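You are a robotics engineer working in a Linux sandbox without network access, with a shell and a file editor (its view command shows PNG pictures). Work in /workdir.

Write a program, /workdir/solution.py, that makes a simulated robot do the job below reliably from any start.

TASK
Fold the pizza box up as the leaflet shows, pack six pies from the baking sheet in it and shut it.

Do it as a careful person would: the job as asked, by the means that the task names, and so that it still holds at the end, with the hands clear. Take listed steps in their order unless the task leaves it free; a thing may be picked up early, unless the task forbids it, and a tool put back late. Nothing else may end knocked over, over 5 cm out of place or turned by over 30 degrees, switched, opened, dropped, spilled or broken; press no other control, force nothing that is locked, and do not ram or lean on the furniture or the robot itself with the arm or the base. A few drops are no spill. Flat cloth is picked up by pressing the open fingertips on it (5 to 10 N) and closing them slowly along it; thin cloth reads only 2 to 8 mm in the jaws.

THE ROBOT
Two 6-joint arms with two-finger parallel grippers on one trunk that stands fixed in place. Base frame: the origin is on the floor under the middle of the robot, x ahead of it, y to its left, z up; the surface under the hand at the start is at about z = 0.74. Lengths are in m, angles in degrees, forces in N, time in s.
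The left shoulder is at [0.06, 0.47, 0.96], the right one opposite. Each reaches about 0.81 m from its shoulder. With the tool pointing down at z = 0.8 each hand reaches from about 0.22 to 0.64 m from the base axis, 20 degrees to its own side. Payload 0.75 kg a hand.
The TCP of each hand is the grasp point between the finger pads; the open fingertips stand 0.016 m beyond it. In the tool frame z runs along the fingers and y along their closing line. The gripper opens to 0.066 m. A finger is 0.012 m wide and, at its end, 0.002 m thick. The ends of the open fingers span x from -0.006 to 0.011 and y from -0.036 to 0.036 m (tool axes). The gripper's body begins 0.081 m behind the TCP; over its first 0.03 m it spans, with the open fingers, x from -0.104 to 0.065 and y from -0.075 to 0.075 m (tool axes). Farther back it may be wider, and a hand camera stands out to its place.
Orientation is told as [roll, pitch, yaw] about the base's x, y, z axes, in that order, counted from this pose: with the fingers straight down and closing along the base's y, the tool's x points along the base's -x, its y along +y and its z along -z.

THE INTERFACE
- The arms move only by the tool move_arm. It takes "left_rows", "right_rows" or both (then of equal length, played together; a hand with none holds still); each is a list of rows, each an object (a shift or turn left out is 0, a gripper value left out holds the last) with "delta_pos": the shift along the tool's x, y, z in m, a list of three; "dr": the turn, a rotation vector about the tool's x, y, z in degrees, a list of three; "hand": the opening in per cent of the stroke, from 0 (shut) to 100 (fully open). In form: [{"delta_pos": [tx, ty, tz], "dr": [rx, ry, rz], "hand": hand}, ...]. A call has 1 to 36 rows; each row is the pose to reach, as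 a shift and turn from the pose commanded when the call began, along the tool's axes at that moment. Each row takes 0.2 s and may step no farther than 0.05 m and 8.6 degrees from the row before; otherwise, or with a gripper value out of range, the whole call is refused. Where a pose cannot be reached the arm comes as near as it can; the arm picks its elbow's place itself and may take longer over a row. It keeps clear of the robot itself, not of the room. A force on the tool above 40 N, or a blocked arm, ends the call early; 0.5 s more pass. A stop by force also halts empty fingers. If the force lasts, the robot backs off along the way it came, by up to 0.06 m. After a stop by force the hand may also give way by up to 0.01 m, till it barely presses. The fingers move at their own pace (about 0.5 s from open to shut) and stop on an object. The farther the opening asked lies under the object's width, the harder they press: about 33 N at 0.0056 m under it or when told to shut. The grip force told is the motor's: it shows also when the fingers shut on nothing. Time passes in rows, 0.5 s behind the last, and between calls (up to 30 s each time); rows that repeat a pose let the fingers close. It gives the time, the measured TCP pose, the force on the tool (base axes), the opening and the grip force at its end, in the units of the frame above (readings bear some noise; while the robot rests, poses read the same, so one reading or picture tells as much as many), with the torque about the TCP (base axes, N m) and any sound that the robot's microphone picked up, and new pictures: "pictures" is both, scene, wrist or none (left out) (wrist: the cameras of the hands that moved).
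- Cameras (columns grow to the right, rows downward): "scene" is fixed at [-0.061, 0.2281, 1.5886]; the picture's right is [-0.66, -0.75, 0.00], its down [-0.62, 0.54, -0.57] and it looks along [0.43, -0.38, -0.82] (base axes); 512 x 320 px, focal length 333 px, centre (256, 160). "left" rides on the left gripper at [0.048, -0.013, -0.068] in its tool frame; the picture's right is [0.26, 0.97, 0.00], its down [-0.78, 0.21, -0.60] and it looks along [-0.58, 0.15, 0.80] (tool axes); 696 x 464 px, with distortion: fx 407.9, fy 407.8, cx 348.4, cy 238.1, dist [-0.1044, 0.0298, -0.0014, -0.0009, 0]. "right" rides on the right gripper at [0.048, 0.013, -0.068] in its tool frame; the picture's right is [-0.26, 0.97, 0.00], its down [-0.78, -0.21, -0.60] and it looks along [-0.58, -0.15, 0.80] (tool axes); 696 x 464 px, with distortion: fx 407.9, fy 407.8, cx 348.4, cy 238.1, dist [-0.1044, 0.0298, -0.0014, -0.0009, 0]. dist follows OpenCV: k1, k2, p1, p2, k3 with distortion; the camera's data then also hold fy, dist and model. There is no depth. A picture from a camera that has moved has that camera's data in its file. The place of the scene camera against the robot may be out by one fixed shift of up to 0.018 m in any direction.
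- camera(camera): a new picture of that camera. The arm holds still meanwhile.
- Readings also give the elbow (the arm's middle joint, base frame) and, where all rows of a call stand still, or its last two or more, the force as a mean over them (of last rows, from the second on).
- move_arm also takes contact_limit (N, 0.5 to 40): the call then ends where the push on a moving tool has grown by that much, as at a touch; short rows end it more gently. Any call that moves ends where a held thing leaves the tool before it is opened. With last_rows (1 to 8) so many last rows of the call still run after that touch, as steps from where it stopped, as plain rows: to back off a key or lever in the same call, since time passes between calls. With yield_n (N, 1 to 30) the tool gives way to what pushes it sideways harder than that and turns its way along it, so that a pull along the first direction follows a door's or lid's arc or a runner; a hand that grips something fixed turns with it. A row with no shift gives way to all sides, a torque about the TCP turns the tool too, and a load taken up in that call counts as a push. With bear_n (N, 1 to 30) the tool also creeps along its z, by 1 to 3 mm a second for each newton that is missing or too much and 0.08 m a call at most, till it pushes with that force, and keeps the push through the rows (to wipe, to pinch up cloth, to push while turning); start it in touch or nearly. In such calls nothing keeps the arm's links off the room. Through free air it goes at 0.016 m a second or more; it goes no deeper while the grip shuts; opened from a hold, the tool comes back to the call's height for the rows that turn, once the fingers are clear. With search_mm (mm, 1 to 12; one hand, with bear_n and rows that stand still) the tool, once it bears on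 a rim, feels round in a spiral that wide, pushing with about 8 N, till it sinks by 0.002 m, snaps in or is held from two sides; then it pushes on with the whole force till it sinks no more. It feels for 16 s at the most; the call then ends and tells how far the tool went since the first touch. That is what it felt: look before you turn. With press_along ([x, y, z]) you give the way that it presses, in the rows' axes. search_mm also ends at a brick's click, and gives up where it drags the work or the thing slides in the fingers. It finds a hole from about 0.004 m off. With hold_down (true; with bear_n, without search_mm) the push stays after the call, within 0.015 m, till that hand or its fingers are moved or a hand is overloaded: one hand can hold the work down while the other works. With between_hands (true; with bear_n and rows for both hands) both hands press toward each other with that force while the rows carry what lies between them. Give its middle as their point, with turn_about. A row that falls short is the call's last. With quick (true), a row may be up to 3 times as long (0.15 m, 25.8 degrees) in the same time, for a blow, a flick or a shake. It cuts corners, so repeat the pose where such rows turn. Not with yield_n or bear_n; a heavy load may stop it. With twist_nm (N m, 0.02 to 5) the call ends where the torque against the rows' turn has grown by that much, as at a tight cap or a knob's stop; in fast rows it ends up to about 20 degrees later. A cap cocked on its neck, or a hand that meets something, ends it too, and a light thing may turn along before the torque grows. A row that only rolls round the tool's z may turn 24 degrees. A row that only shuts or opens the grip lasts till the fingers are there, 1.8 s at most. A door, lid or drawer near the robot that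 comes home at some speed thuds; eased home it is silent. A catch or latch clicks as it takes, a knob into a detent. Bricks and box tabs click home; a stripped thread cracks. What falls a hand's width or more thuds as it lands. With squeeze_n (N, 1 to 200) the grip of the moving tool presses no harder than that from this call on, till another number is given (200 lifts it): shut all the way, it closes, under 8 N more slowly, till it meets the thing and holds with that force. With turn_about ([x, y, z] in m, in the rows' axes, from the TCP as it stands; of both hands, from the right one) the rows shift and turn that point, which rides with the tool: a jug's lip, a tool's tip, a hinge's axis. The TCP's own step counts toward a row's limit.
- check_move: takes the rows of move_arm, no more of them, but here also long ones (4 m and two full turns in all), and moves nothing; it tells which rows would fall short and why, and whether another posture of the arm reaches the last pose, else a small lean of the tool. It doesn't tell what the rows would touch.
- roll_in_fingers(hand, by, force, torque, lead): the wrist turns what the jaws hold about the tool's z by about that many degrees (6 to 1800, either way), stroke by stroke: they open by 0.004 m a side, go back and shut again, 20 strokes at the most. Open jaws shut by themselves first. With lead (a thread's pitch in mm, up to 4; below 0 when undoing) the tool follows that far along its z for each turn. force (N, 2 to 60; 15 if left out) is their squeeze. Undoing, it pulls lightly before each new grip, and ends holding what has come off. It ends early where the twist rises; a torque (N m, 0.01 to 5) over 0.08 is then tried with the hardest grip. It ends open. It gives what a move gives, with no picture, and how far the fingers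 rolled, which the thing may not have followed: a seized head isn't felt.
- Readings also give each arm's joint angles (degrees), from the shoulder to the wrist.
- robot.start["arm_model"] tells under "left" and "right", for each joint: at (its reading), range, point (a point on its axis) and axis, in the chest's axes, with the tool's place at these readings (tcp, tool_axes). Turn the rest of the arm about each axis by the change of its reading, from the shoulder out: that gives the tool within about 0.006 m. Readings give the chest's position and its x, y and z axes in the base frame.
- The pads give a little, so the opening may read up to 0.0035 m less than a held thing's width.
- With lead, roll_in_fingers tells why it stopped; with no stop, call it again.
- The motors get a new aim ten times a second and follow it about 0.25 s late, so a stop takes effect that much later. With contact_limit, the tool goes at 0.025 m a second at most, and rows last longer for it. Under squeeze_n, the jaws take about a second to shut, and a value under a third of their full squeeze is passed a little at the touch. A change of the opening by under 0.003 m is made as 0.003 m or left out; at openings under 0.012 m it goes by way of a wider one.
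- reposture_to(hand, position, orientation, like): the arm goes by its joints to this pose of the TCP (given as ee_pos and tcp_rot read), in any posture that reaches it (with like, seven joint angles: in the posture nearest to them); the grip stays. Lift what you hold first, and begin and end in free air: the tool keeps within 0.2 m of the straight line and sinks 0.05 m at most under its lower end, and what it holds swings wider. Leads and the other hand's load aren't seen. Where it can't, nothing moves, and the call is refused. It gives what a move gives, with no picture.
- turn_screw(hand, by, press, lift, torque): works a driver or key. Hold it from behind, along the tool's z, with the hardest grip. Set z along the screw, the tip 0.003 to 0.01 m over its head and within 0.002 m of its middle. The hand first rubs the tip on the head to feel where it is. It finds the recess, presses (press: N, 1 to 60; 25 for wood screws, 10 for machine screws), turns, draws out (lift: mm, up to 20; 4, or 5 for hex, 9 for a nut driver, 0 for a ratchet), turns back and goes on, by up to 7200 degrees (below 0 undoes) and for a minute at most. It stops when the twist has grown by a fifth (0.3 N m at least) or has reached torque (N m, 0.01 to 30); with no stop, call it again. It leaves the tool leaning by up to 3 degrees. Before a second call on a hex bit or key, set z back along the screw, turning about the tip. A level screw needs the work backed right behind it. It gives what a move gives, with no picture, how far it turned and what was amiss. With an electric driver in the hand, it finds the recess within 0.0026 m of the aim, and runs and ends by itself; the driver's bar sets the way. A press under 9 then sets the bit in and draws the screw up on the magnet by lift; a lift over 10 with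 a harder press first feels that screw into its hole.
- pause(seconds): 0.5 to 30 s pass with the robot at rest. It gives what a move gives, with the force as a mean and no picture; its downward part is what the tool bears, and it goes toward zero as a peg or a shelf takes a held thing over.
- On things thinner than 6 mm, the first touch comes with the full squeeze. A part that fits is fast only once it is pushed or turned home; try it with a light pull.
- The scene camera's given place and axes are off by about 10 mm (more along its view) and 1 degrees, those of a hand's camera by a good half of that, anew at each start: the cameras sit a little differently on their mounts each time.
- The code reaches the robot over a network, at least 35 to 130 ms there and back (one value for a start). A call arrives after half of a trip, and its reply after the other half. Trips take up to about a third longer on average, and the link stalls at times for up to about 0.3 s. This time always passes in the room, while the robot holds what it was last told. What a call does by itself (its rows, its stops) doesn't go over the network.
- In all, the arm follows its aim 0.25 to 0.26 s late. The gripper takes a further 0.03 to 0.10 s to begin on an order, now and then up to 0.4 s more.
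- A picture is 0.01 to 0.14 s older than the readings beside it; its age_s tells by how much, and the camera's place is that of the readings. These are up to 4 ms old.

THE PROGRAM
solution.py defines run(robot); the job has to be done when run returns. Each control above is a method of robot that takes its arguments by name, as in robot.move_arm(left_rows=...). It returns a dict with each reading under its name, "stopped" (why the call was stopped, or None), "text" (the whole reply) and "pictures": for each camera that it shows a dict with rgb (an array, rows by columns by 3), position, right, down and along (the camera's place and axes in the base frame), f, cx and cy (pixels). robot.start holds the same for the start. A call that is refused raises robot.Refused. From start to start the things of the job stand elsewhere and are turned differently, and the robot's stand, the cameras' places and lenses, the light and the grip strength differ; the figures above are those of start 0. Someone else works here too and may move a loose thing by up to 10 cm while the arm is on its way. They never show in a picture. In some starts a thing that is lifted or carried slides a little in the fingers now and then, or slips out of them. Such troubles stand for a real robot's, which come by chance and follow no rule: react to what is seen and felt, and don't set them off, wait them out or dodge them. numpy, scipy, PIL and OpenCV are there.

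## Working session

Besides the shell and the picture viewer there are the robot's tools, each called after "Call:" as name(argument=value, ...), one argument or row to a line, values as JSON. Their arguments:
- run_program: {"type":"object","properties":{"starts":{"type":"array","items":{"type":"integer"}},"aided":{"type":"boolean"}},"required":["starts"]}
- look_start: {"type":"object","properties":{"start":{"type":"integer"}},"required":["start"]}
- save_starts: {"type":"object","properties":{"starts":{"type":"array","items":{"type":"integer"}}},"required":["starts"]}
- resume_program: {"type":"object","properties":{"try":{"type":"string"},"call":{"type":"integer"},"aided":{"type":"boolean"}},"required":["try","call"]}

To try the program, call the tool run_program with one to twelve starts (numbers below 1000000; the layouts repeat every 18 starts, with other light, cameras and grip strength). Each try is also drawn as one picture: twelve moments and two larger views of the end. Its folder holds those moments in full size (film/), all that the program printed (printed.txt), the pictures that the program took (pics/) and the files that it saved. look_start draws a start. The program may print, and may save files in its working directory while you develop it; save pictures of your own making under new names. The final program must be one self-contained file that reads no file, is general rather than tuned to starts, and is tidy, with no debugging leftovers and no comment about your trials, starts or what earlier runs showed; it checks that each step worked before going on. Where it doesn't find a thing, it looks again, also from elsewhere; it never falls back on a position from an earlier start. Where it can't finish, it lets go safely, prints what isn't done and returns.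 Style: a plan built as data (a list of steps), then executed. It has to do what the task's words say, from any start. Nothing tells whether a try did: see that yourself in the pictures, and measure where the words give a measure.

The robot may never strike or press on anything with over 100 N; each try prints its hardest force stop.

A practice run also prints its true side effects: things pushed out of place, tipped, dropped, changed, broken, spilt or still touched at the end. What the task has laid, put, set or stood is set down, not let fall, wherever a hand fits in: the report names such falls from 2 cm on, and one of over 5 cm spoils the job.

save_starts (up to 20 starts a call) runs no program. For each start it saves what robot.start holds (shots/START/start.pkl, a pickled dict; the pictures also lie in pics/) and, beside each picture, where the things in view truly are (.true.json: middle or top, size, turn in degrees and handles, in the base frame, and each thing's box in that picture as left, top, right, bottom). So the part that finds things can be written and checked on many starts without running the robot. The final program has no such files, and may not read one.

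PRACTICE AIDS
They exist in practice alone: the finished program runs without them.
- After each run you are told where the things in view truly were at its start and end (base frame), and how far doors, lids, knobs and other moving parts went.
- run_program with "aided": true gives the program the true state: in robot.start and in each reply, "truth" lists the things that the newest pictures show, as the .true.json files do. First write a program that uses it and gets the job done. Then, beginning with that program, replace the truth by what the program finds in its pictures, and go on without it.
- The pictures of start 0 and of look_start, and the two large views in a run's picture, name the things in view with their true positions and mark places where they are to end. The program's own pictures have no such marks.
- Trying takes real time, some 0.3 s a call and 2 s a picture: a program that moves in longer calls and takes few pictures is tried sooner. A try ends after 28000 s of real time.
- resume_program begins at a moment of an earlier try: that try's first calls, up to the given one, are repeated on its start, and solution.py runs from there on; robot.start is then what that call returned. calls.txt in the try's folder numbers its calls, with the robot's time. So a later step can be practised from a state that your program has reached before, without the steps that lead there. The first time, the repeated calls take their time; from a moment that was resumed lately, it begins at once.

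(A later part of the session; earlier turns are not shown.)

```bash
cd /workdir && cat src/d_job.py
```

```text
# ------------------------------------------------------------------ the job

ON_TABLE = dict(z=1.5, roll=.3, pitch=.3)
BLANK_MIDDLE, BLANK_GYRATION = -90, 190     # of the flat card's area, along the box
CREASES = {     # where a flap is pinched along its crease, and the way the camera looks meanwhile
    'far side': (-70, Y), 'near side': (70, Y), 'top': (0, X), 'front': (0, X), 'flap': (0, X),
    'far wing': (25, -Y), 'near wing': (-40, -Y)}
PINCHES = {     # the force of that pinch, the pull inward, and how far the flap lags behind the hand
    'far side': (15, 7, -6), 'near side': (15, 7, -6), 'top': (5.5, 5, 8), 'front': (16, 5, 0), 'flap': (15, 7, -6),
    'far wing': (16.5, 9, -6), 'near wing': (16.5, 9, -6)}

ROLL = [    # the inner fingertip out from the front crease and its height, the opening, and the push
    [(-24, 63, 60, 1), (-49, 56, 60, 3), (-49, 47, 60, 9), (-48, 39, 58, 9)],
    [(-48, 36, 44, 6), (-64, 28, 38, 5), (-60, 18, 31, 3)]]

SWEEPS = {      # the resting fingertip's place; the jaws' bearing and opening going in and coming back; the ear's angle after it
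    'in': ((88.5, 86), [(47, 66), (30, 52), (0, 34), (-43, 20), (-43, 8)], [(-43, 50)], 72),
    'square': ((45, 66), [(26, 66), (14, 48), (14, 36), (30, 22), (46, 20)], [(30, 24), (16, 46)], 90)}

LIFT = [    # angles of the back wall, the lid and its flap, and how long they are held
    (30, 0, 85, 0), (60, 0, 75, 0), (90, 6, 58, 10), (50, 20, 70, 0), (30, 68, 58, 8), (26, 24, 95, 0), (22, 20, 114, 1)]

SHUT = [    # angles of the back wall and the lid, the fingertip's place across and along the lid, and the hand's swing about it
    (15, 15, -70, 165, 0), (25, 22, -70, 165, 0), (40, 28, -75, 150, 0), (60, 42, -85, 120, 0), (68, 50, -87, 95, 0),
    (68, 50, -87, 95, 42), (68, 50, -46, 95, 42), (76, 57, -46, 92, 42), (82, 64, -46, 88, 42), (82, 64, -78, 88, 42)]
BEHIND_LID = hand_at(400, -560, 1050, -60)
HIGH_UP = [(340, -400, 1090, 90, 20), (280, -200, 1050, 0, 20)]

SLOTS = [(-57, -39), (57, -39), (0, -60), (57, 41), (-57, 41), (0, 19)]     # the pies' places in the box
RELAYS = [np.array([x, y]) for x in range(340, 450, 20) for y in range(-90, 60, 20)]
PIE_VIEWS = [('left', (340, 260, 1090, -90, 20)), ('left', (280, 20, 1040, 0, 5)), ('left', (280, 260, 1090, -90, 5)),
             ('right', HIGH_UP[0]), ('right', HIGH_UP[1]), ('right', (280, -100, 1090, -45, 5))]
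PIE_GRIP, PIE_SQUEEZE = 10, 4      # the fingertips' height above the table, and their force
TILTS = {'right': (0, 16, -14), 'left': (0, 12, 22, 30, 37, -12)}
PALM = [(x, s * y, -97) for x, y in ((61, 20), (25, 75), (-25, 75), (-108, 20)) for s in (1, -1)]
PLANK = [160, 833]                  # how far forward and how high the robot's body reaches


def astride(C, sign, inset, height, lean, width=STROKE):
    """The hand with one fingertip so far short of C's origin, and the other one out along C's x."""
    return C @ shift(-inset, 0, height) @ turn(Y, -lean) @ shift(width / 2) @ turn(Z, 90 * sign) @ DOWN


class Job:
    def __init__(self, robot):
        self.robot, self.left, self.right = robot, Arm(robot, 'left'), Arm(robot, 'right')
        self.box = self.table = self.station = self.play = self.grasp = None

    # -------------------------------------------------------------- looking

    def survey(self):
        """Find the blank, and with it how the arms and their cameras truly stand."""
        self.left.swing(PARK['left'])
        for _ in range(3):
            series = []
            for arm in (self.right, self.left):
                series.append([])
                for place in SURVEY[arm.side]:
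                    arm.swing(hand_at(*place))
                    series[-1].append(View(arm, arm.shoot()))
                arm.swing(ASIDE[arm.side])
            self.box = calibrate(series)
            if self.box:
                self.table = self.box['z']
                return
        raise Trouble('the blank was not found')

    def locate(self, views, hinges):
        """Fit the box to the pictures, starting from what is known. Gives the share of its lines that fit, and the box."""
        known = dict(self.box, z=self.table, roll=0, pitch=0)
        hinges = {**{name: 8 for name in list(PANELS)[1:] if abs(known[name]) > 8}, **hinges}
        spread, results = dict(x=10, y=10, yaw=3, **hinges), []
        rough = climb(views, known, spread)
        for start in [known, rough] + [climb(views, dict(rough, x=rough['x'] + x, y=rough['y'] + y), dict(spread, x=1, y=1))
                                       for x, y in ((0, 8), (0, -8), (8, 0), (-8, 0))]:
            box, share, _ = fit(views, start, start, dict(spread, **ON_TABLE))
            results.append((share + 2 * np.mean([view.overlap(box) for view in views]), share, box))
        _, share, box = max(results, key=lambda result: result[0])
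        return share, dict(box, **{name: max(box[name], 0.) for name in hinges if not name.endswith(' ear')})

    def look(self, place, hinges={}):
        """Bring the box's place and its angles up to date with a picture from place(), a pose that follows the box."""
        for sought in range(3):
            self.right.swing(place())
            view = View(self.right, self.right.shoot())
            share, box = self.locate([view], hinges)
            report(self, view, box, share, hinges)     # DEV
            if apart(box_pose(box), self.level())[0] < 20 and (share > .5 or sought):
                self.box = box
                return view
            if self.find_box(hinges) > .7 and sought:
                return view
        raise Trouble('the box is not found')

    def find_box(self, hinges):
        """Seek the box all round its last place, with pictures from high up. Gives the share of its lines that fit."""
        views, known = [], dict(self.box, z=self.table, roll=0, pitch=0)
        for place in HIGH_UP:
            self.right.swing(hand_at(*place))
            views.append(View(self.right, self.right.shoot()))
        steps = np.arange(-125, 126, 25)
        starts = search(views[0], known, known['x'] + steps, known['y'] + steps, known['yaw'] + np.arange(-40, 41, 10))
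        self.box = max((climb(views, start, dict(x=20, y=20, yaw=8, **hinges)) for start in starts),
                       key=lambda box: sum(view.overlap(box) for view in views))
        share, self.box = self.locate(views, hinges)
        report(self, views[-1], self.box, share, hinges)     # DEV
        return share

    def level(self):
        return box_pose(dict(self.box, z=self.table, roll=0, pitch=0))

    def overview(self, end, hinges={}):
        """Look along the box toward its front (end 1) or its back (-1)."""
        return self.look(lambda: self.level() @ hand_at(0, -20 * end, 165, 90 * end), hinges)

    def crease(self, name, along=0.):
        """A frame on the table under a crease of a panel lying flat: x points out over the flap."""
        panel = PANELS[name]
        F = frames(dict(self.box, z=self.table, roll=0, pitch=0))[panel.parent]
        out = F[:3, :3] @ panel.out
        return shift(*carry(F, panel.middle + along * panel.axis - 1.5 * Z)) @ turn(Z, np.degrees(np.arctan2(out[1], out[0])))

    def edge(self, name):
        """How far out and how high the end of a flap stands from its crease."""
        if name == 'front':
            return self.profile(name, 'top', 1.5) + [1.5, -1.5]
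        end = 'lip' if name == 'top' else name
        return self.profile(name, end, PANELS[end].length, 0) - [0, 1.5]

    def profile(self, crease, name, along, face=-1.5, **angles):
        """How far out from a crease and how high a point of a panel is, so far along its outer face."""
        panel, F = PANELS[name], frames(dict(self.box, z=self.table, roll=0, pitch=0, **angles))[name]
        return carry(inv(self.crease(crease)) @ F, panel.middle + panel.out * along + face * Z)[[0, 2]]

    # -------------------------------------------------------------- folding with one hand

    def over(self, name, height, lean=0., inset=7., width=STROKE):
        """The right hand open above a flap, one fingertip inside the crease; and which finger that is."""
        along, way = CREASES[name]
        C = self.crease(name, along)
        sign = np.sign(C[:3, 1] @ box_pose(self.box)[:3, :3] @ way)
        return astride(C, sign, inset, height, lean, width), sign

    def inspect(self, name, most=180):
        """Measure a flap's angle, known to be that at the most; from well inside its crease if it stands steeply."""
        inset = 105 if self.box[name] > 65 and name != 'top' else 7
        self.look(lambda: self.over(name, 125, 0, inset)[0], {name: 4})
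        self.box[name] = min(self.box[name], most)

    def bent(self, name, angle, held=False):
        """Note that a crease has been bent that far: it keeps about six tenths of it."""
        self.box[name] = max(self.box[name], .6 * angle - 9 * (not held))

    def pry(self, name, firmer):
        """Hold the card down inside the crease, pinch the flap's end lightly, and roll the hand over the fingertip."""
        arm, C, sign = self.right, self.crease(name), self.over(name, 0)[1]
        (out, high), axis, inward, start = self.edge(name), C[:3, 1], -C[:3, 0], self.box[name]
        low = high < 6 or start < 28 and name not in ('top', 'front')
        lean, roll = -1.7 * low, min(52, 86 - start)
        squeeze, pull, give = PINCHES[name]
        squeeze, pull = (squeeze + firmer * (pull > 5), pull) if start < 20 else (squeeze, 5)
        clear = max(4 + np.hypot(out, high * low), self.profile(name, 'lip', 47)[0] - 3 if name == 'front' else 0)
        inset = min(12, STROKE - clear)
        width, shut = inset + clear, inset + out - 18
        arm.travel([self.over(name, height, lean, inset - aside, width)[0]
                    for height, aside in ((110, 5), (60, 5), (22, 2))], width)
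        arm.settle(self.over(name, 6, lean, inset, width)[0], width, step=8, within=1.5)
        arm.press(21, 3 * inward)
        going = arm.bear(21, [(shift(*(clear - out) / 2 * min(t, 1) * inward), shut) for t in 2 * ramp(8)], 3 * inward, squeeze_n=5.5)
        show(self, name, 'close')     # DEV
        if going and low:       # down to the table, where the outer fingertip has the whole edge to hold
            dip = np.degrees(((arm.finger(-sign) - arm.finger(sign))[2] + 3.7) / arm.width)
            going = arm.bear(21, [(about(arm.finger(sign), axis, max(dip, 0)), None)] * 3, 5 * inward, squeeze_n=4)
        marks = [mark for mark in (0, 3, 6, 9, 12, 15, 19, 24, 30, 37, 44) if mark < roll - 3] + [roll]
        for before, after in zip(marks, marks[1:]):
            drag = .8 * inward * (pull > 5 and after < 35)
            if name == 'top':       # a hard pull would break the inner wall's crease instead
                drag = 1.2 * inward * (before > 18)
                pull += np.clip(.6 * (5 + arm.force @ inward), -3, 1.5) * (before > 3 and start < 20)
            steps = [(shift(*drag * t) @ about(arm.finger(sign), axis, (before - after) * t), None) for t in ramp(2 + (after > 24))]
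            limit = squeeze + 1.5 - 11.5 * np.sin(np.radians(before)) if before else 8.5     # leaning adds to the pinch
            if not (going and arm.bear(22, steps, pull * inward, squeeze_n=max(min(squeeze, limit), 5.5))):
                break
            if VERBOSE > 100: show(self, name, 'r')     # DEV
            if arm.width < shut + 2 and start < 12:
                self.box[name] = max(start, .6 * (start + before) - 9)
                break
            self.bent(name, start + after - give)
        else:
            arm.read(self.robot.pause(seconds=10))
            self.bent(name, start + roll - give, True)
        show(self, name, 'roll')     # DEV
        self.let_go(C, sign)

    def let_go(self, C, sign):
        """Open the jaws and right the hand while the flap springs back, then leave inward and upward."""
        arm = self.right
        lean = np.degrees(np.arcsin(arm.pose[:3, 2] @ C[:3, 0]))
        arm.bear(10, [(shift(*-2 * sign * arm.pose[:3, 1]), arm.width + 3.5)] * 4)
        arm.pivot(10, sign, C[:3, 1], max(lean - 12, 0), min(arm.width + 26, STROKE))
        arm.ease([(shift(*(10 * Z - 3 * C[:3, 0]) * t), None) for t in ramp(3)])
        arm.rise(100)

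    def overbend(self, name, goal):
        """Hold the card down well inside the crease, and push the flap over with the other finger."""
        arm, C, sign = self.right, self.crease(name), self.over(name, 0)[1]
        out, lean = self.edge(name)[0], 42
        inset = min(STROKE - out - 5, norm(self.edge(name)) * (.86 if name == 'top' else 1.06))
        width = min(inset + out + 8, STROKE)
        angle = min(goal, 105 + 60 * inset / norm(self.edge(name)))     # as far as the finger has a lever
        arm.travel([self.over(name, height, 0, inset, width)[0] for height in (100, 60, 22)], width)
        arm.settle(self.over(name, 6, 2, inset, width)[0], width, step=8)
        arm.press(17)
        show(self, name, 'press')     # DEV
        arm.pivot(17, sign, -C[:3, 1], 10, inset + 6)
        arm.pivot(17, sign, -C[:3, 1], lean - 12)
        show(self, name, 'lean')     # DEV
        for _ in range(5):
            out, _, high = carry(inv(C), arm.finger(-sign)) - 1.5 * Z
            slant = np.radians(180 - min(angle + 8, goal) - 9 * (name == 'top'))
            gap = (out * np.sin(slant) + high * np.cos(slant) - 1.5) / np.sin(slant + np.radians(lean))
            if gap < 1.5 or arm.width < 9:
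                break
            arm.pivot(17, sign, Z, 0, max(arm.width - np.clip(gap, 3.2, 13), 6))
            show(self, name, 'over')     # DEV
        arm.read(self.robot.pause(seconds=12))
        out, _, high = carry(inv(C), arm.finger(-sign)) - 1.5 * Z
        self.bent(name, np.degrees(np.arctan2(high, out)), True)
        arm.pivot(17, sign, Z, 0, inset + 12)
        arm.pivot(17, sign, C[:3, 1], lean - 8)
        show(self, name, 'back')     # DEV
        arm.ease([(shift(z=8 * t), None) for t in ramp(3)])
        arm.rise(90)

    def raise_flap(self, name, rest, goal=None):
        """Bend a flap up from flat, and on to the goal if there is one, till it springs back no farther than to rest."""
        bends, most = 0, 180
        for attempt in range(16):
            self.inspect(name, most)
            if self.box[name] > rest - 2 * max(bends - 1, 0):
                return
            if self.fetch_box():
                self.inspect(name, most)
            if goal is None or self.box[name] < 41:
                self.pry(name, (0, 0, -1.5, 1.5)[attempt % 4])
            else:
                self.overbend(name, goal + 3 * max(bends - 1, 0))
                bends, most = bends + 1, self.box[name] + 3
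        raise Trouble(f'the {name} does not stay up')

    def gripping(self, name, point, lift=0., way=Y):
        """The right hand coming down on a standing panel, its fingertips at a point of it."""
        F = frames(self.box)[name]
        across = F[:3, 2]
        down = unit(across * across[2] - Z)
< truncated lines 258-408 >
...ll have not clicked home')

    def close_front(self):
        self.raise_flap('front', 50)
        self.roll_over()
        self.lock_front()

    # -------------------------------------------------------------- the lid

    def hold_box(self):
        """The left hand takes the near side, so that the box stays down."""
        arm, B = self.left, self.level()
        for tilt in range(46, 60, 3):
            T = B @ hand_at(-101.6, 52, 39, -90, -tilt)
            if arm.reaches(T):
                break
        arm.swing(shift(z=70) @ T @ shift(z=-40))
        arm.travel([shift(z=20) @ T @ shift(z=-40)], 40)
        arm.settle(T, 40, step=12)
        arm.travel([T] * 4, 0, squeeze_n=200)
        if not .8 < arm.width < 9:
            raise Trouble('the left hand has missed the near side')
        arm.press(17)
        print('   hold', tilt, carry(inv(B), arm.pose[:3, 3]), arm.width, arm.force)     # DEV

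    def free_box(self):
        arm = self.left
        arm.bear(3, [STILL] * 5)
        back = -arm.pose[:3, 2]
        arm.ease([(shift(), 30)] * 3 + [(shift(*(back * 60 + Z * 40) * t), None) for t in ramp(4)])
        arm.rise(60)
        arm.swing(PARK['left'])

    def lift_lid(self):
        """Lift the lid by its flap, and bend first the back wall's crease and then the lid's."""
        arm, spot = self.right, (45, -372, 0)
        before = np.array([self.box['back'], self.box['lid'], 92.])
        self.box['flap'] = 92
        above, T = (self.gripping('flap', spot, lift, X) for lift in (80, 0))
        arm.swing(above)
        arm.travel([above], 44)
        arm.settle(T, 44)
        arm.travel([T] * 6, 0, squeeze_n=14)
        held = inv(frames(self.box)['flap']) @ shift(*-2 * self.level()[:3, 1]) @ T
        for *angles, wait in LIFT:
            path = [dict(self.box, **dict(zip(('back', 'lid', 'flap'), before + (angles - before) * t))) for t in ramp(10)]
            if not arm.travel([frames(box)['flap'] @ held for box in path], step=12, angle=3) and arm.width < .8:
                break
            if wait:
                arm.read(self.robot.pause(seconds=wait))
            before = np.array(angles)
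            lidshow(self, angles)     # DEV
        arm.travel([arm.goal] * 3, 32, squeeze_n=200)
        arm.travel([shift(z=10) @ arm.goal @ shift(z=-85)], step=10)
        arm.rise(90)
        self.box.update(back=19, lid=25, flap=100)
        lidshow(self, 'free')     # DEV

    def raise_back(self):
        """Break the creases of the back wall and of the lid, which then stays half open."""
        for _ in range(3):
            self.inspect('flap')
            self.hold_box()
            self.lift_lid()
            self.free_box()
            self.look_inside()
            if self.box['back'] > 11 and self.box['lid'] > 8:
                return
        raise Trouble('the back wall does not stay up')

    def look_inside(self):
        return self.look(lambda: self.level() @ hand_at(-80, 20, 220, 0, 10), {'back': 8, 'lid': 8})

    def on_lid(self, back, lid, x, along, swing):
        """The open hand with one fingertip on the lid's outside, swung about it so far toward the near wing."""
        F, lean = frames(dict(self.box, back=back, lid=lid))['lid'], np.clip(132 - back - lid, 4, 50)
        under = np.sin(np.radians(max(105 - back - lid - lean, 0))) * (203 - along)
        hand = self.level()[:3, :3] @ rot(X, lean) @ rot(-Y, .35 * swing) @ rot(Z, 90 - swing) @ DOWN[:3, :3]
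        return pose(hand, carry(F, [x, -157.3 - along, -4 - under])) @ shift(y=STROKE / 2)

    def swing_lid(self):
        """Bring the lid over with one fingertip, and fold the near wing in with the other finger as it comes to the wall."""
        arm, stops = self.right, np.array(SHUT, float)
        arm.swing(PARK['right'])
        arm.swing(BEHIND_LID)
        arm.swing(self.on_lid(*stops[0]) @ shift(z=-90))
        for before, after in zip(stops[[0, *range(len(stops) - 1)]], stops):
            arm.follow([(self.on_lid(*before + (after - before) * t), STROKE, None) for t in ramp(6)], step=10, angle=4, squeeze_n=200)
            lidshow(self, after)     # DEV

    def lower_lid(self):
        arm = self.right
        arm.travel([shift(z=-38) @ arm.goal], step=5)
        for force in (4, 8):
            arm.bear(force, [STILL] * 6)
        lidshow(self, 'down')     # DEV
        height = arm.pose[2, 3] - self.table
        arm.ease([(shift(z=10 * t), None) for t in ramp(5)])
        arm.rise(100)
        if not 40 < height < 70:
            raise Trouble('the lid does not go down')
        self.box.update({'back': 87, 'lid': 83, 'flap': 92, 'near wing': 90, 'far wing': 90})

    def shut_lid(self):
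        self.hold_box()
        self.swing_lid()
        self.free_box()
        self.lower_lid()

    def press_lid(self):
        """Press the lid home at its front edge, and see that it stays there with its wings and flap inside."""
        arm, height = self.right, np.inf
        for _ in range(4):
            view = self.overview(1, {'lid': 8})
            if 40 < height < 56 and self.box['back'] + self.box['lid'] > 168:
                break
            spot = self.level() @ hand_at(0, 70, 0)
            arm.swing(shift(z=130) @ spot)
            arm.travel([shift(z=100) @ spot], 0)
            arm.travel([shift(z=58) @ spot], step=5)
            arm.press(6)
            height = arm.pose[2, 3] - self.table
            lidshow(self, 'press')     # DEV
            arm.ease([(shift(z=12 * t), None) for t in ramp(12)])
            arm.rise(70)
            self.box.update(back=90, lid=90)
        else:
            raise Trouble('the lid does not stay down')
        for name in ('near wing', 'far wing', 'flap'):
            print('   out?', name, view.overlap(dict(self.box, **{name: 15})) - view.overlap(self.box))     # DEV
            if view.overlap(dict(self.box, **{name: 15})) > view.overlap(self.box) + .01:
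                raise Trouble(f'the {name} is left outside')

    # -------------------------------------------------------------- the pies

    def stance(self, arm, spot, tilt, others=()):
        """A way for a hand that leans so far to hold a pie at a spot, clear of other pies and of the robot's body; or None."""
        bearing = np.degrees(np.arctan2(*(spot - arm.points[0, :2])[::-1]))
        for off in (0, 25, -25, 50, -50, 75, -75):
            T = hand_at(*spot, self.table + PIE_GRIP, bearing + off, -tilt)
            fingers = carry(T, [(0, 38, -12), (0, -38, -12)])[:, :2]
            clear = (norm(np.maximum(carry(T, PALM)[:, ::2] - PLANK, 0), axis=1).min() > 32
                     and all(norm(fingers - pie, axis=1).min() > 38 for pie in others if norm(pie - spot) > 30)
                     and not any(self.in_box(finger, 114) for finger in fingers))
            if clear and all(arm.reaches(shift(z=lift) @ T, 34) for lift in (0, 75)):
                return T

    def tilt_for(self, arm, spots, others=()):
        """The least lean with which a hand can carry a pie level between these spots, or None."""
        return next((tilt for tilt in TILTS[arm.side]
                     if all(self.stance(arm, spot, tilt, others) is not None for spot in spots)), None)

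    def in_box(self, spot, reach=100):
        return abs(carry(inv(self.level()), [*spot, 0])[:2]).max() < reach

    def find_pies(self, count):
        """Look from one place after another till so many pies have been seen outside the box."""
        pies = []
        for side, place in PIE_VIEWS:
            arm = getattr(self, side)
            arm.swing(hand_at(*place))
            for pie in View(arm, arm.shoot()).pies(self.table + PIE_TOP):
                if not self.in_box(pie) and all(norm(pie - other) > 35 for other in pies):
                    pies.append(pie)
            arm.swing(PARK[side])
            if len(pies) >= count:
                break
        pieshow(self, arm, pies)     # DEV
        return sorted(pies, key=lambda pie: norm(pie - self.right.points[0, :2]))

    def take_pie(self, arm, spot, tilt, others):
        """Lift the pie that lies at about that spot. False if it is not there or does not stay in the hand."""
        T = self.stance(arm, spot, tilt, others)
        arm.swing(shift(z=75) @ T)
        for _ in range(3):
            arm.travel([shift(z=50) @ T], STROKE)
            seen = sorted(View(arm, arm.shoot()).pies(self.table + PIE_TOP), key=lambda pie: norm(pie - T[:2, 3]))
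            pieshow(self, arm, seen[:1])     # DEV
            if not seen or norm(seen[0] - spot) > 16:
                return False
            off = seen[0] - T[:2, 3]
            T = shift(*off) @ T
            if norm(off) < 9:
                break
        arm.settle(shift(z=26) @ T, step=12)
        arm.settle(T, step=8)
        arm.nudge([(shift(), 0)] * 8, squeeze_n=PIE_SQUEEZE)
        pieshow(self, arm, 'grip')     # DEV
        self.grasp = arm.pose[2, 3] - self.table
        if arm.width > 30 and arm.travel([shift(z=45) @ T], step=12) and arm.width > 30:
            return True
        arm.rise(40, STROKE, squeeze_n=200)
        return False

    def put_pie(self, arm, T, over):
        """Carry the pie, so far above the table, to T, and set it down there. False if it is lost on the way."""
        low = shift(z=self.table + self.grasp + 1.5 - T[2, 3]) @ T
        here = shift(z=low[2, 3] + over - arm.goal[2, 3]) @ arm.goal
        held = (arm.travel([between(here, shift(z=over) @ low, .15), shift(z=over) @ low], step=20)
                and arm.settle(shift(z=28) @ low, step=12) and arm.settle(low, step=8))
        pieshow(self, arm, 'put')     # DEV
        arm.nudge([(shift(), 59)] * 5, squeeze_n=200)
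        arm.rise(80)
        return held

    def relay(self, pie, spots, others):
        """The left hand sets a pie where the right one reaches it. Gives that spot, or None."""
        for spot in spots:
            tilt = self.tilt_for(self.left, [pie, spot], others)
            if tilt is not None and self.tilt_for(self.right, [spot], others) is not None:
                self.right.swing(PARK['right'])
                done = (self.take_pie(self.left, pie, tilt, others)
                        and self.put_pie(self.left, self.stance(self.left, spot, tilt, others), 42))
                self.left.swing(PARK['left'])
                return spot if done else None
        raise Trouble('a pie is out of reach')

    def packed(self):
        """Where pies lie in the box, in its own frame."""
        pies = [pie for pie in self.look_inside().pies(self.table + PIE_TOP) if self.in_box(pie)]
        pieshow(self, self.right, pies)     # DEV
        return [carry(inv(self.level()), [*pie, 0])[:2] for pie in pies]

    def free_slot(self, inside):
        """The next place in the box with room for a pie and the fingers; any other if a stray pie is in the way."""
        def room(slot):
            return min([1] + [max(norm((other - slot) / [52, 66]), abs(other - slot)[0] / 50) for other in inside])
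        return max(SLOTS + [(x, y) for y in range(-60, 51, 10) for x in range(-63, 64, 9)], key=room)

    def pack(self):
        """Bring the pies into the box one by one, and count them there."""
        waiting, sheet, vacated = [], [], []
        for _ in range(18):
            inside = self.packed()
            if len(inside) >= 6:
                return
            if not waiting:
                self.right.swing(PARK['right'])
                waiting = self.find_pies(6 - len(inside))
                sheet += waiting
                vacated = [spot for spot in vacated if all(norm(spot - pie) > 70 for pie in waiting)]
                if not waiting:
                    continue
            pie = waiting.pop(0)
            if self.tilt_for(self.right, [pie], waiting) is None:
                room = lambda spot: min(norm(spot - sheet, axis=1).min() - 64, carry(inv(self.level()), [*spot, 0])[1] - 108)
                pie = self.relay(pie, vacated + sorted(RELAYS, key=room, reverse=True), waiting)
            else:
                vacated.append(pie)
            slot = self.free_slot(inside)
            tilt = pie is not None and self.tilt_for(self.right, [pie], waiting)
            if pie is None or not (self.take_pie(self.right, pie, tilt, waiting)
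                                   and self.put_pie(self.right, self.level() @ hand_at(*slot, 0, 0, -tilt), 68)):
                waiting = []
        raise Trouble('not all six pies are in the box')

    # -------------------------------------------------------------- the plan

    def withdraw(self):
        """Open both hands and take them up and out of the way."""
        for arm in (self.right, self.left):
            with suppress(Trouble, self.robot.Refused):
                if apart(arm.pose, PARK[arm.side])[0] > 40:
                    arm.nudge([(shift(), arm.width + 25)] * 3, squeeze_n=200)
                    arm.rise(np.clip(930 - arm.pose[2, 3], 1, 120))
                    arm.swing(PARK[arm.side])

    def do(self, step, *details):
        """Carry out a step; if it goes wrong, find the box anew and give it a second go."""
        try:
            getattr(self, step)(*details)
        except (Trouble, self.robot.Refused) as trouble:
            print('   again:', trouble)     # DEV
            if self.box is None:
                raise
            self.withdraw()
            self.find_box({})
            if step != 'press_lid':
                self.fetch_box()
            getattr(self, step)(*details)


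# Where the box stands for the work (x, y, yaw), and how far it may stray from there
FLAT, WALLS = ((368, -300, -2), (60, 45, 90)), ((398, -320, 1), (23, 45, 10))
WING, PACKING = ((415, -320, 2), (23, 45, 10)), ((400, -235, 0), (23, 45, 10))

PLAN = [
    ('survey',),
    ('move_box', *FLAT),
    ('raise_flap', 'far side', 87, 153),
    ('move_box', *WALLS),
    ('raise_flap', 'near side', 87, 153),
    ('fold_ear', 'far back ear', 'in'),
    ('fold_ear', 'near back ear', 'in'),
    ('fold_ear', 'far front ear', 'in'),
    ('fold_ear', 'near front ear', 'in'),
    ('move_box', *WALLS),
    ('raise_flap', 'top', 65, 120),
    ('close_front',),
    ('move_box', *WALLS),
    ('raise_flap', 'far wing', 95, 168),
    ('move_box', *WING),
    ('raise_flap', 'near wing', 51),
    ('move_box', *PACKING),
    ('raise_flap', 'flap', 97, 173),
    ('fold_ear', 'far back ear', 'square'),
    ('fold_ear', 'near back ear', 'square'),
    ('move_box', *PACKING),
    ('raise_back',),
    ('pack',),
    ('move_box', *PACKING),
    ('shut_lid',),
    ('press_lid',),
    ('withdraw',)]


def run(robot):
    job = Job(robot)
    for index, step in enumerate(PLAN):
        try:
            job.do(*step)
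        except Exception as trouble:
            job.withdraw()
            print(f'Stopped: {trouble}. Not done:', ', '.join(' '.join(map(str, rest[:2])) for rest in PLAN[index:]))
            return
    print('The box is folded, packed and shut.')
```

```bash
cd /workdir && sed -n 255,412p src/d_job.py
```

```text
        F = frames(self.box)[name]
        across = F[:3, 2]
        down = unit(across * across[2] - Z)
        T = pose(np.c_[np.cross(across, down), across, down], carry(F, point) - lift * down)
        return T if T[:3, 0] @ way < 0 else T @ turn(Z, 180)

    def take_side(self, name, along, height):
        """Take a side between the fingers so high above its crease, and set it upright as they close."""
        arm, spot = self.right, np.sign(PANELS[name].middle[0]) * (PANELS[name].at + height) * X + along * Y
        out, self.box[name] = 9 * self.crease(name)[:3, 0], 94
        arm.swing(shift(*out) @ self.gripping(name, spot, 90))
        arm.travel([shift(*out) @ self.gripping(name, spot, lift) for lift in (70, 0)], 44)
        arm.travel([self.gripping(name, spot)] * 4, 0, squeeze_n=200)
        show(self, name, 'take')     # DEV
        self.box[name] = 88

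    def leave_side(self):
        self.right.nudge([(shift(), 26)] * 3)
        self.right.rise(70)

    def slide_blank(self, way, spin):
        """Slide the flat card over the table under the fingertips, set where the pull also turns it the right way."""
        arm, aside = self.right, way @ self.level()[:3, 0]
        ahead = np.clip(-BLANK_GYRATION ** 2 * np.radians(spin) * aside / (aside ** 2 + 100), 0, 175)
        for share in (1, .75, .5, .25, 0):
            spot = self.level() @ hand_at(30, BLANK_MIDDLE + ahead * share, 0, 90)
            if arm.reaches(spot) and arm.reaches(shift(z=90) @ spot):
                break
        arm.swing(shift(z=90) @ spot)
        arm.travel([shift(z=height) @ spot for height in (40, 6)], 0, step=12)
        arm.press(12)
        arm.bear(12, [(shift(*way * t), None) for t in ramp(int(np.clip(norm(way) / 5, 4, 36)))], 5 * unit(way))
        show(self, 'far side', 'slide')     # DEV
        arm.ease([(shift(z=12 * t), None) for t in ramp(3)])
        arm.rise(90)

    def move_box(self, place, play):
        """Set the box at that place, unless it stands there; by its far side once that is up."""
        self.station, self.play = dict(zip(('x', 'y', 'yaw'), place)), play
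        for _ in range(5):
            self.look(lambda: self.level() @ hand_at(50, -60, 125, 90))
            x, y, spin = (self.station[key] - self.box[key] for key in self.station)
            flat = max(self.box['far side'], self.box['near side']) < 70
            if np.hypot(x, y) < 22 if flat else np.hypot(x, y) < 12 and abs(spin) < 3.5:
                return
            if flat:
                self.slide_blank(np.array([x, y, 0]), spin)
                self.box.update(x=self.station['x'], y=self.station['y'])
            else:
                motion = box_pose(dict(self.box, **self.station)) @ inv(box_pose(self.box))
                self.take_side('far side', -40, 25)
                self.right.travel([motion @ self.right.pose], step=15, angle=3)
                self.leave_side()
                self.box.update(self.station)
        raise Trouble('the box does not move to its place')

    def fetch_box(self):
        """Bring the box back if it has strayed from where it is worked on. True if it had."""
        strayed = (abs(np.array([self.box[key] for key in self.station]) - list(self.station.values())) > self.play).any()
        if strayed:
            self.move_box(self.station.values(), self.play)
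        return strayed

    def fold_ear(self, name, sweep):
        """Hold the base down with one fingertip, and sweep the ear in with the other finger."""
        arm, (x, y), path, back, due = self.right, *SWEEPS[sweep]
        sx, sy = np.sign(PANELS[name].middle[:2])
        self.overview(sy)
        for _ in range(3):
            if self.fetch_box():
                self.overview(sy)
            C = self.level() @ shift(x * sx - 1.5, y * sy) @ turn(Z, 90 * sy - path[0][0] * sx * sy)
            arm.travel([astride(C, -sy, 0, height, 4) for height in (110, 55, 22)], STROKE)
            arm.settle(astride(C, -sy, 0, 6, 4), STROKE, step=8)
            arm.press(19)
            show(self, name, 'press')     # DEV
            for (before, _), (after, width) in zip(path + back, path[1:] + back):
                arm.pivot(19, -sy, sx * sy * Z, before - after, width)
                show(self, name, 'turn')     # DEV
                if (after, width) == path[-1]:
                    arm.read(self.robot.pause(seconds=10))
            inward = self.level()[:3, :3] @ [-sx * max(x - 68, 0), -3 * sy, 0]     # clear of the side, which would cling
            arm.ease([(shift(z=12 * t), None) for t in ramp(3)] + [(shift(*12 * Z + inward * t), None) for t in ramp(3)])
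            arm.rise(100)
            self.box[name] = due
            self.overview(sy, {name: 8})
            if self.box[name] > due - 15:
                return
        raise Trouble(f'the {name} does not stay in')

    def roll_over(self):
        """Draw the front wall upright by its inner wall, and press that down over the ears."""
        arm = self.right

        def follow(before, stops, further):
            for after in np.array(stops) - [further, 0, 0, 0]:
                path = [before + (after - before) * t for t in ramp(8)]
                path = [(astride(C, sign, -out, high, 0, width), width, -force * Z) for out, high, width, force in path]
                if not arm.follow(path, step=4, squeeze_n=200) and after[1] < 30:
                    arm.follow(path[-1:], step=4, squeeze_n=200)
                show(self, 'front', 'roll')     # DEV
                before = after
            return before

        for attempt in range(3):
            for name in ('far side', 'near side'):
                self.take_side(name, 40, 18)
                self.leave_side()
            self.inspect('front')
            C, sign = self.crease('front'), self.over('front', 0)[1]
            here = np.array([self.profile('front', 'lip', 17)[0] + 12, 65, 60, 0])
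            arm.travel([astride(C, sign, -here[0] - 6, 115, 0, 60)], 60)
            arm.settle(astride(C, sign, -here[0], 65, 0, 60))
            for further in (0, 9, 18):      # where the box has slid along, the fingertip has too short a lever
                here = follow(here, [(-40, 57, 60, 2)] + ROLL[0][1:] if further else ROLL[0], further)
                height = arm.pose[2, 3] - self.table
                if height < 47:
                    break
            if height < 47 or attempt == 2:
                follow(here, ROLL[1], further)
                return
            arm.rise(80, STROKE)

    def lock_front(self):
        """Pinch the inner wall against the front wall, and rock the hand till the tabs have clicked into their slots."""
        arm, C = self.right, self.crease('front')
        arm.clicks = 0

        def rock(change, lift, width, count, **options):
            tips = arm.pose[:3, 3]
            arm.nudge([(shift(z=lift * t) @ about(tips, C[:3, 1], -change * t), width) for t in ramp(count)], **options)
            show(self, 'front', 'rock')     # DEV

        for height in (20, 14, 24, 14, 18):
            arm.nudge([(shift(), 0)] * 5, squeeze_n=200)
            show(self, 'front', 'shut')     # DEV
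            if arm.width < 4.5:
                break
            for change in (6, 6, -6, -6, -6, -5, 5, 6):      # the tabs scrape over the base
                if arm.width > 12:
                    rock(change, 0, 0, 3)
            for squeeze in (11, 18, 7):
                for change, lift in ((0, 0), (5, -1.5), (5, -1.5), (-10, 0)):
                    if arm.width < 12 and arm.clicks < 2:
                        rock(change, lift, 0, 5, squeeze_n=squeeze)
            arm.nudge([(shift(), width) for width in (16, 20, 24, 28, 32)], squeeze_n=200)
            rock(-np.degrees(np.arcsin(arm.pose[:3, 2] @ C[:3, 0])), self.table + height - arm.pose[2, 3], None, 4)
            if arm.clicks:
                self.box.update(front=90, top=81, lip=98)
                self.box['x'], self.box['y'] = carry(self.level(), [0, carry(inv(self.level()), arm.pose[:3, 3])[1] - 103, 0])[:2]
                return arm.rise(90)
        arm.nudge([(shift(*-20 * t * C[:3, 0]), 32 + 34 * t) for t in ramp(5)], squeeze_n=200)
        self.box.update(front=48, top=75, lip=35)
        raise Trouble('the tabs of the front wall have not clicked home')

    def close_front(self):
        self.raise_flap('front', 50)
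        self.roll_over()
```

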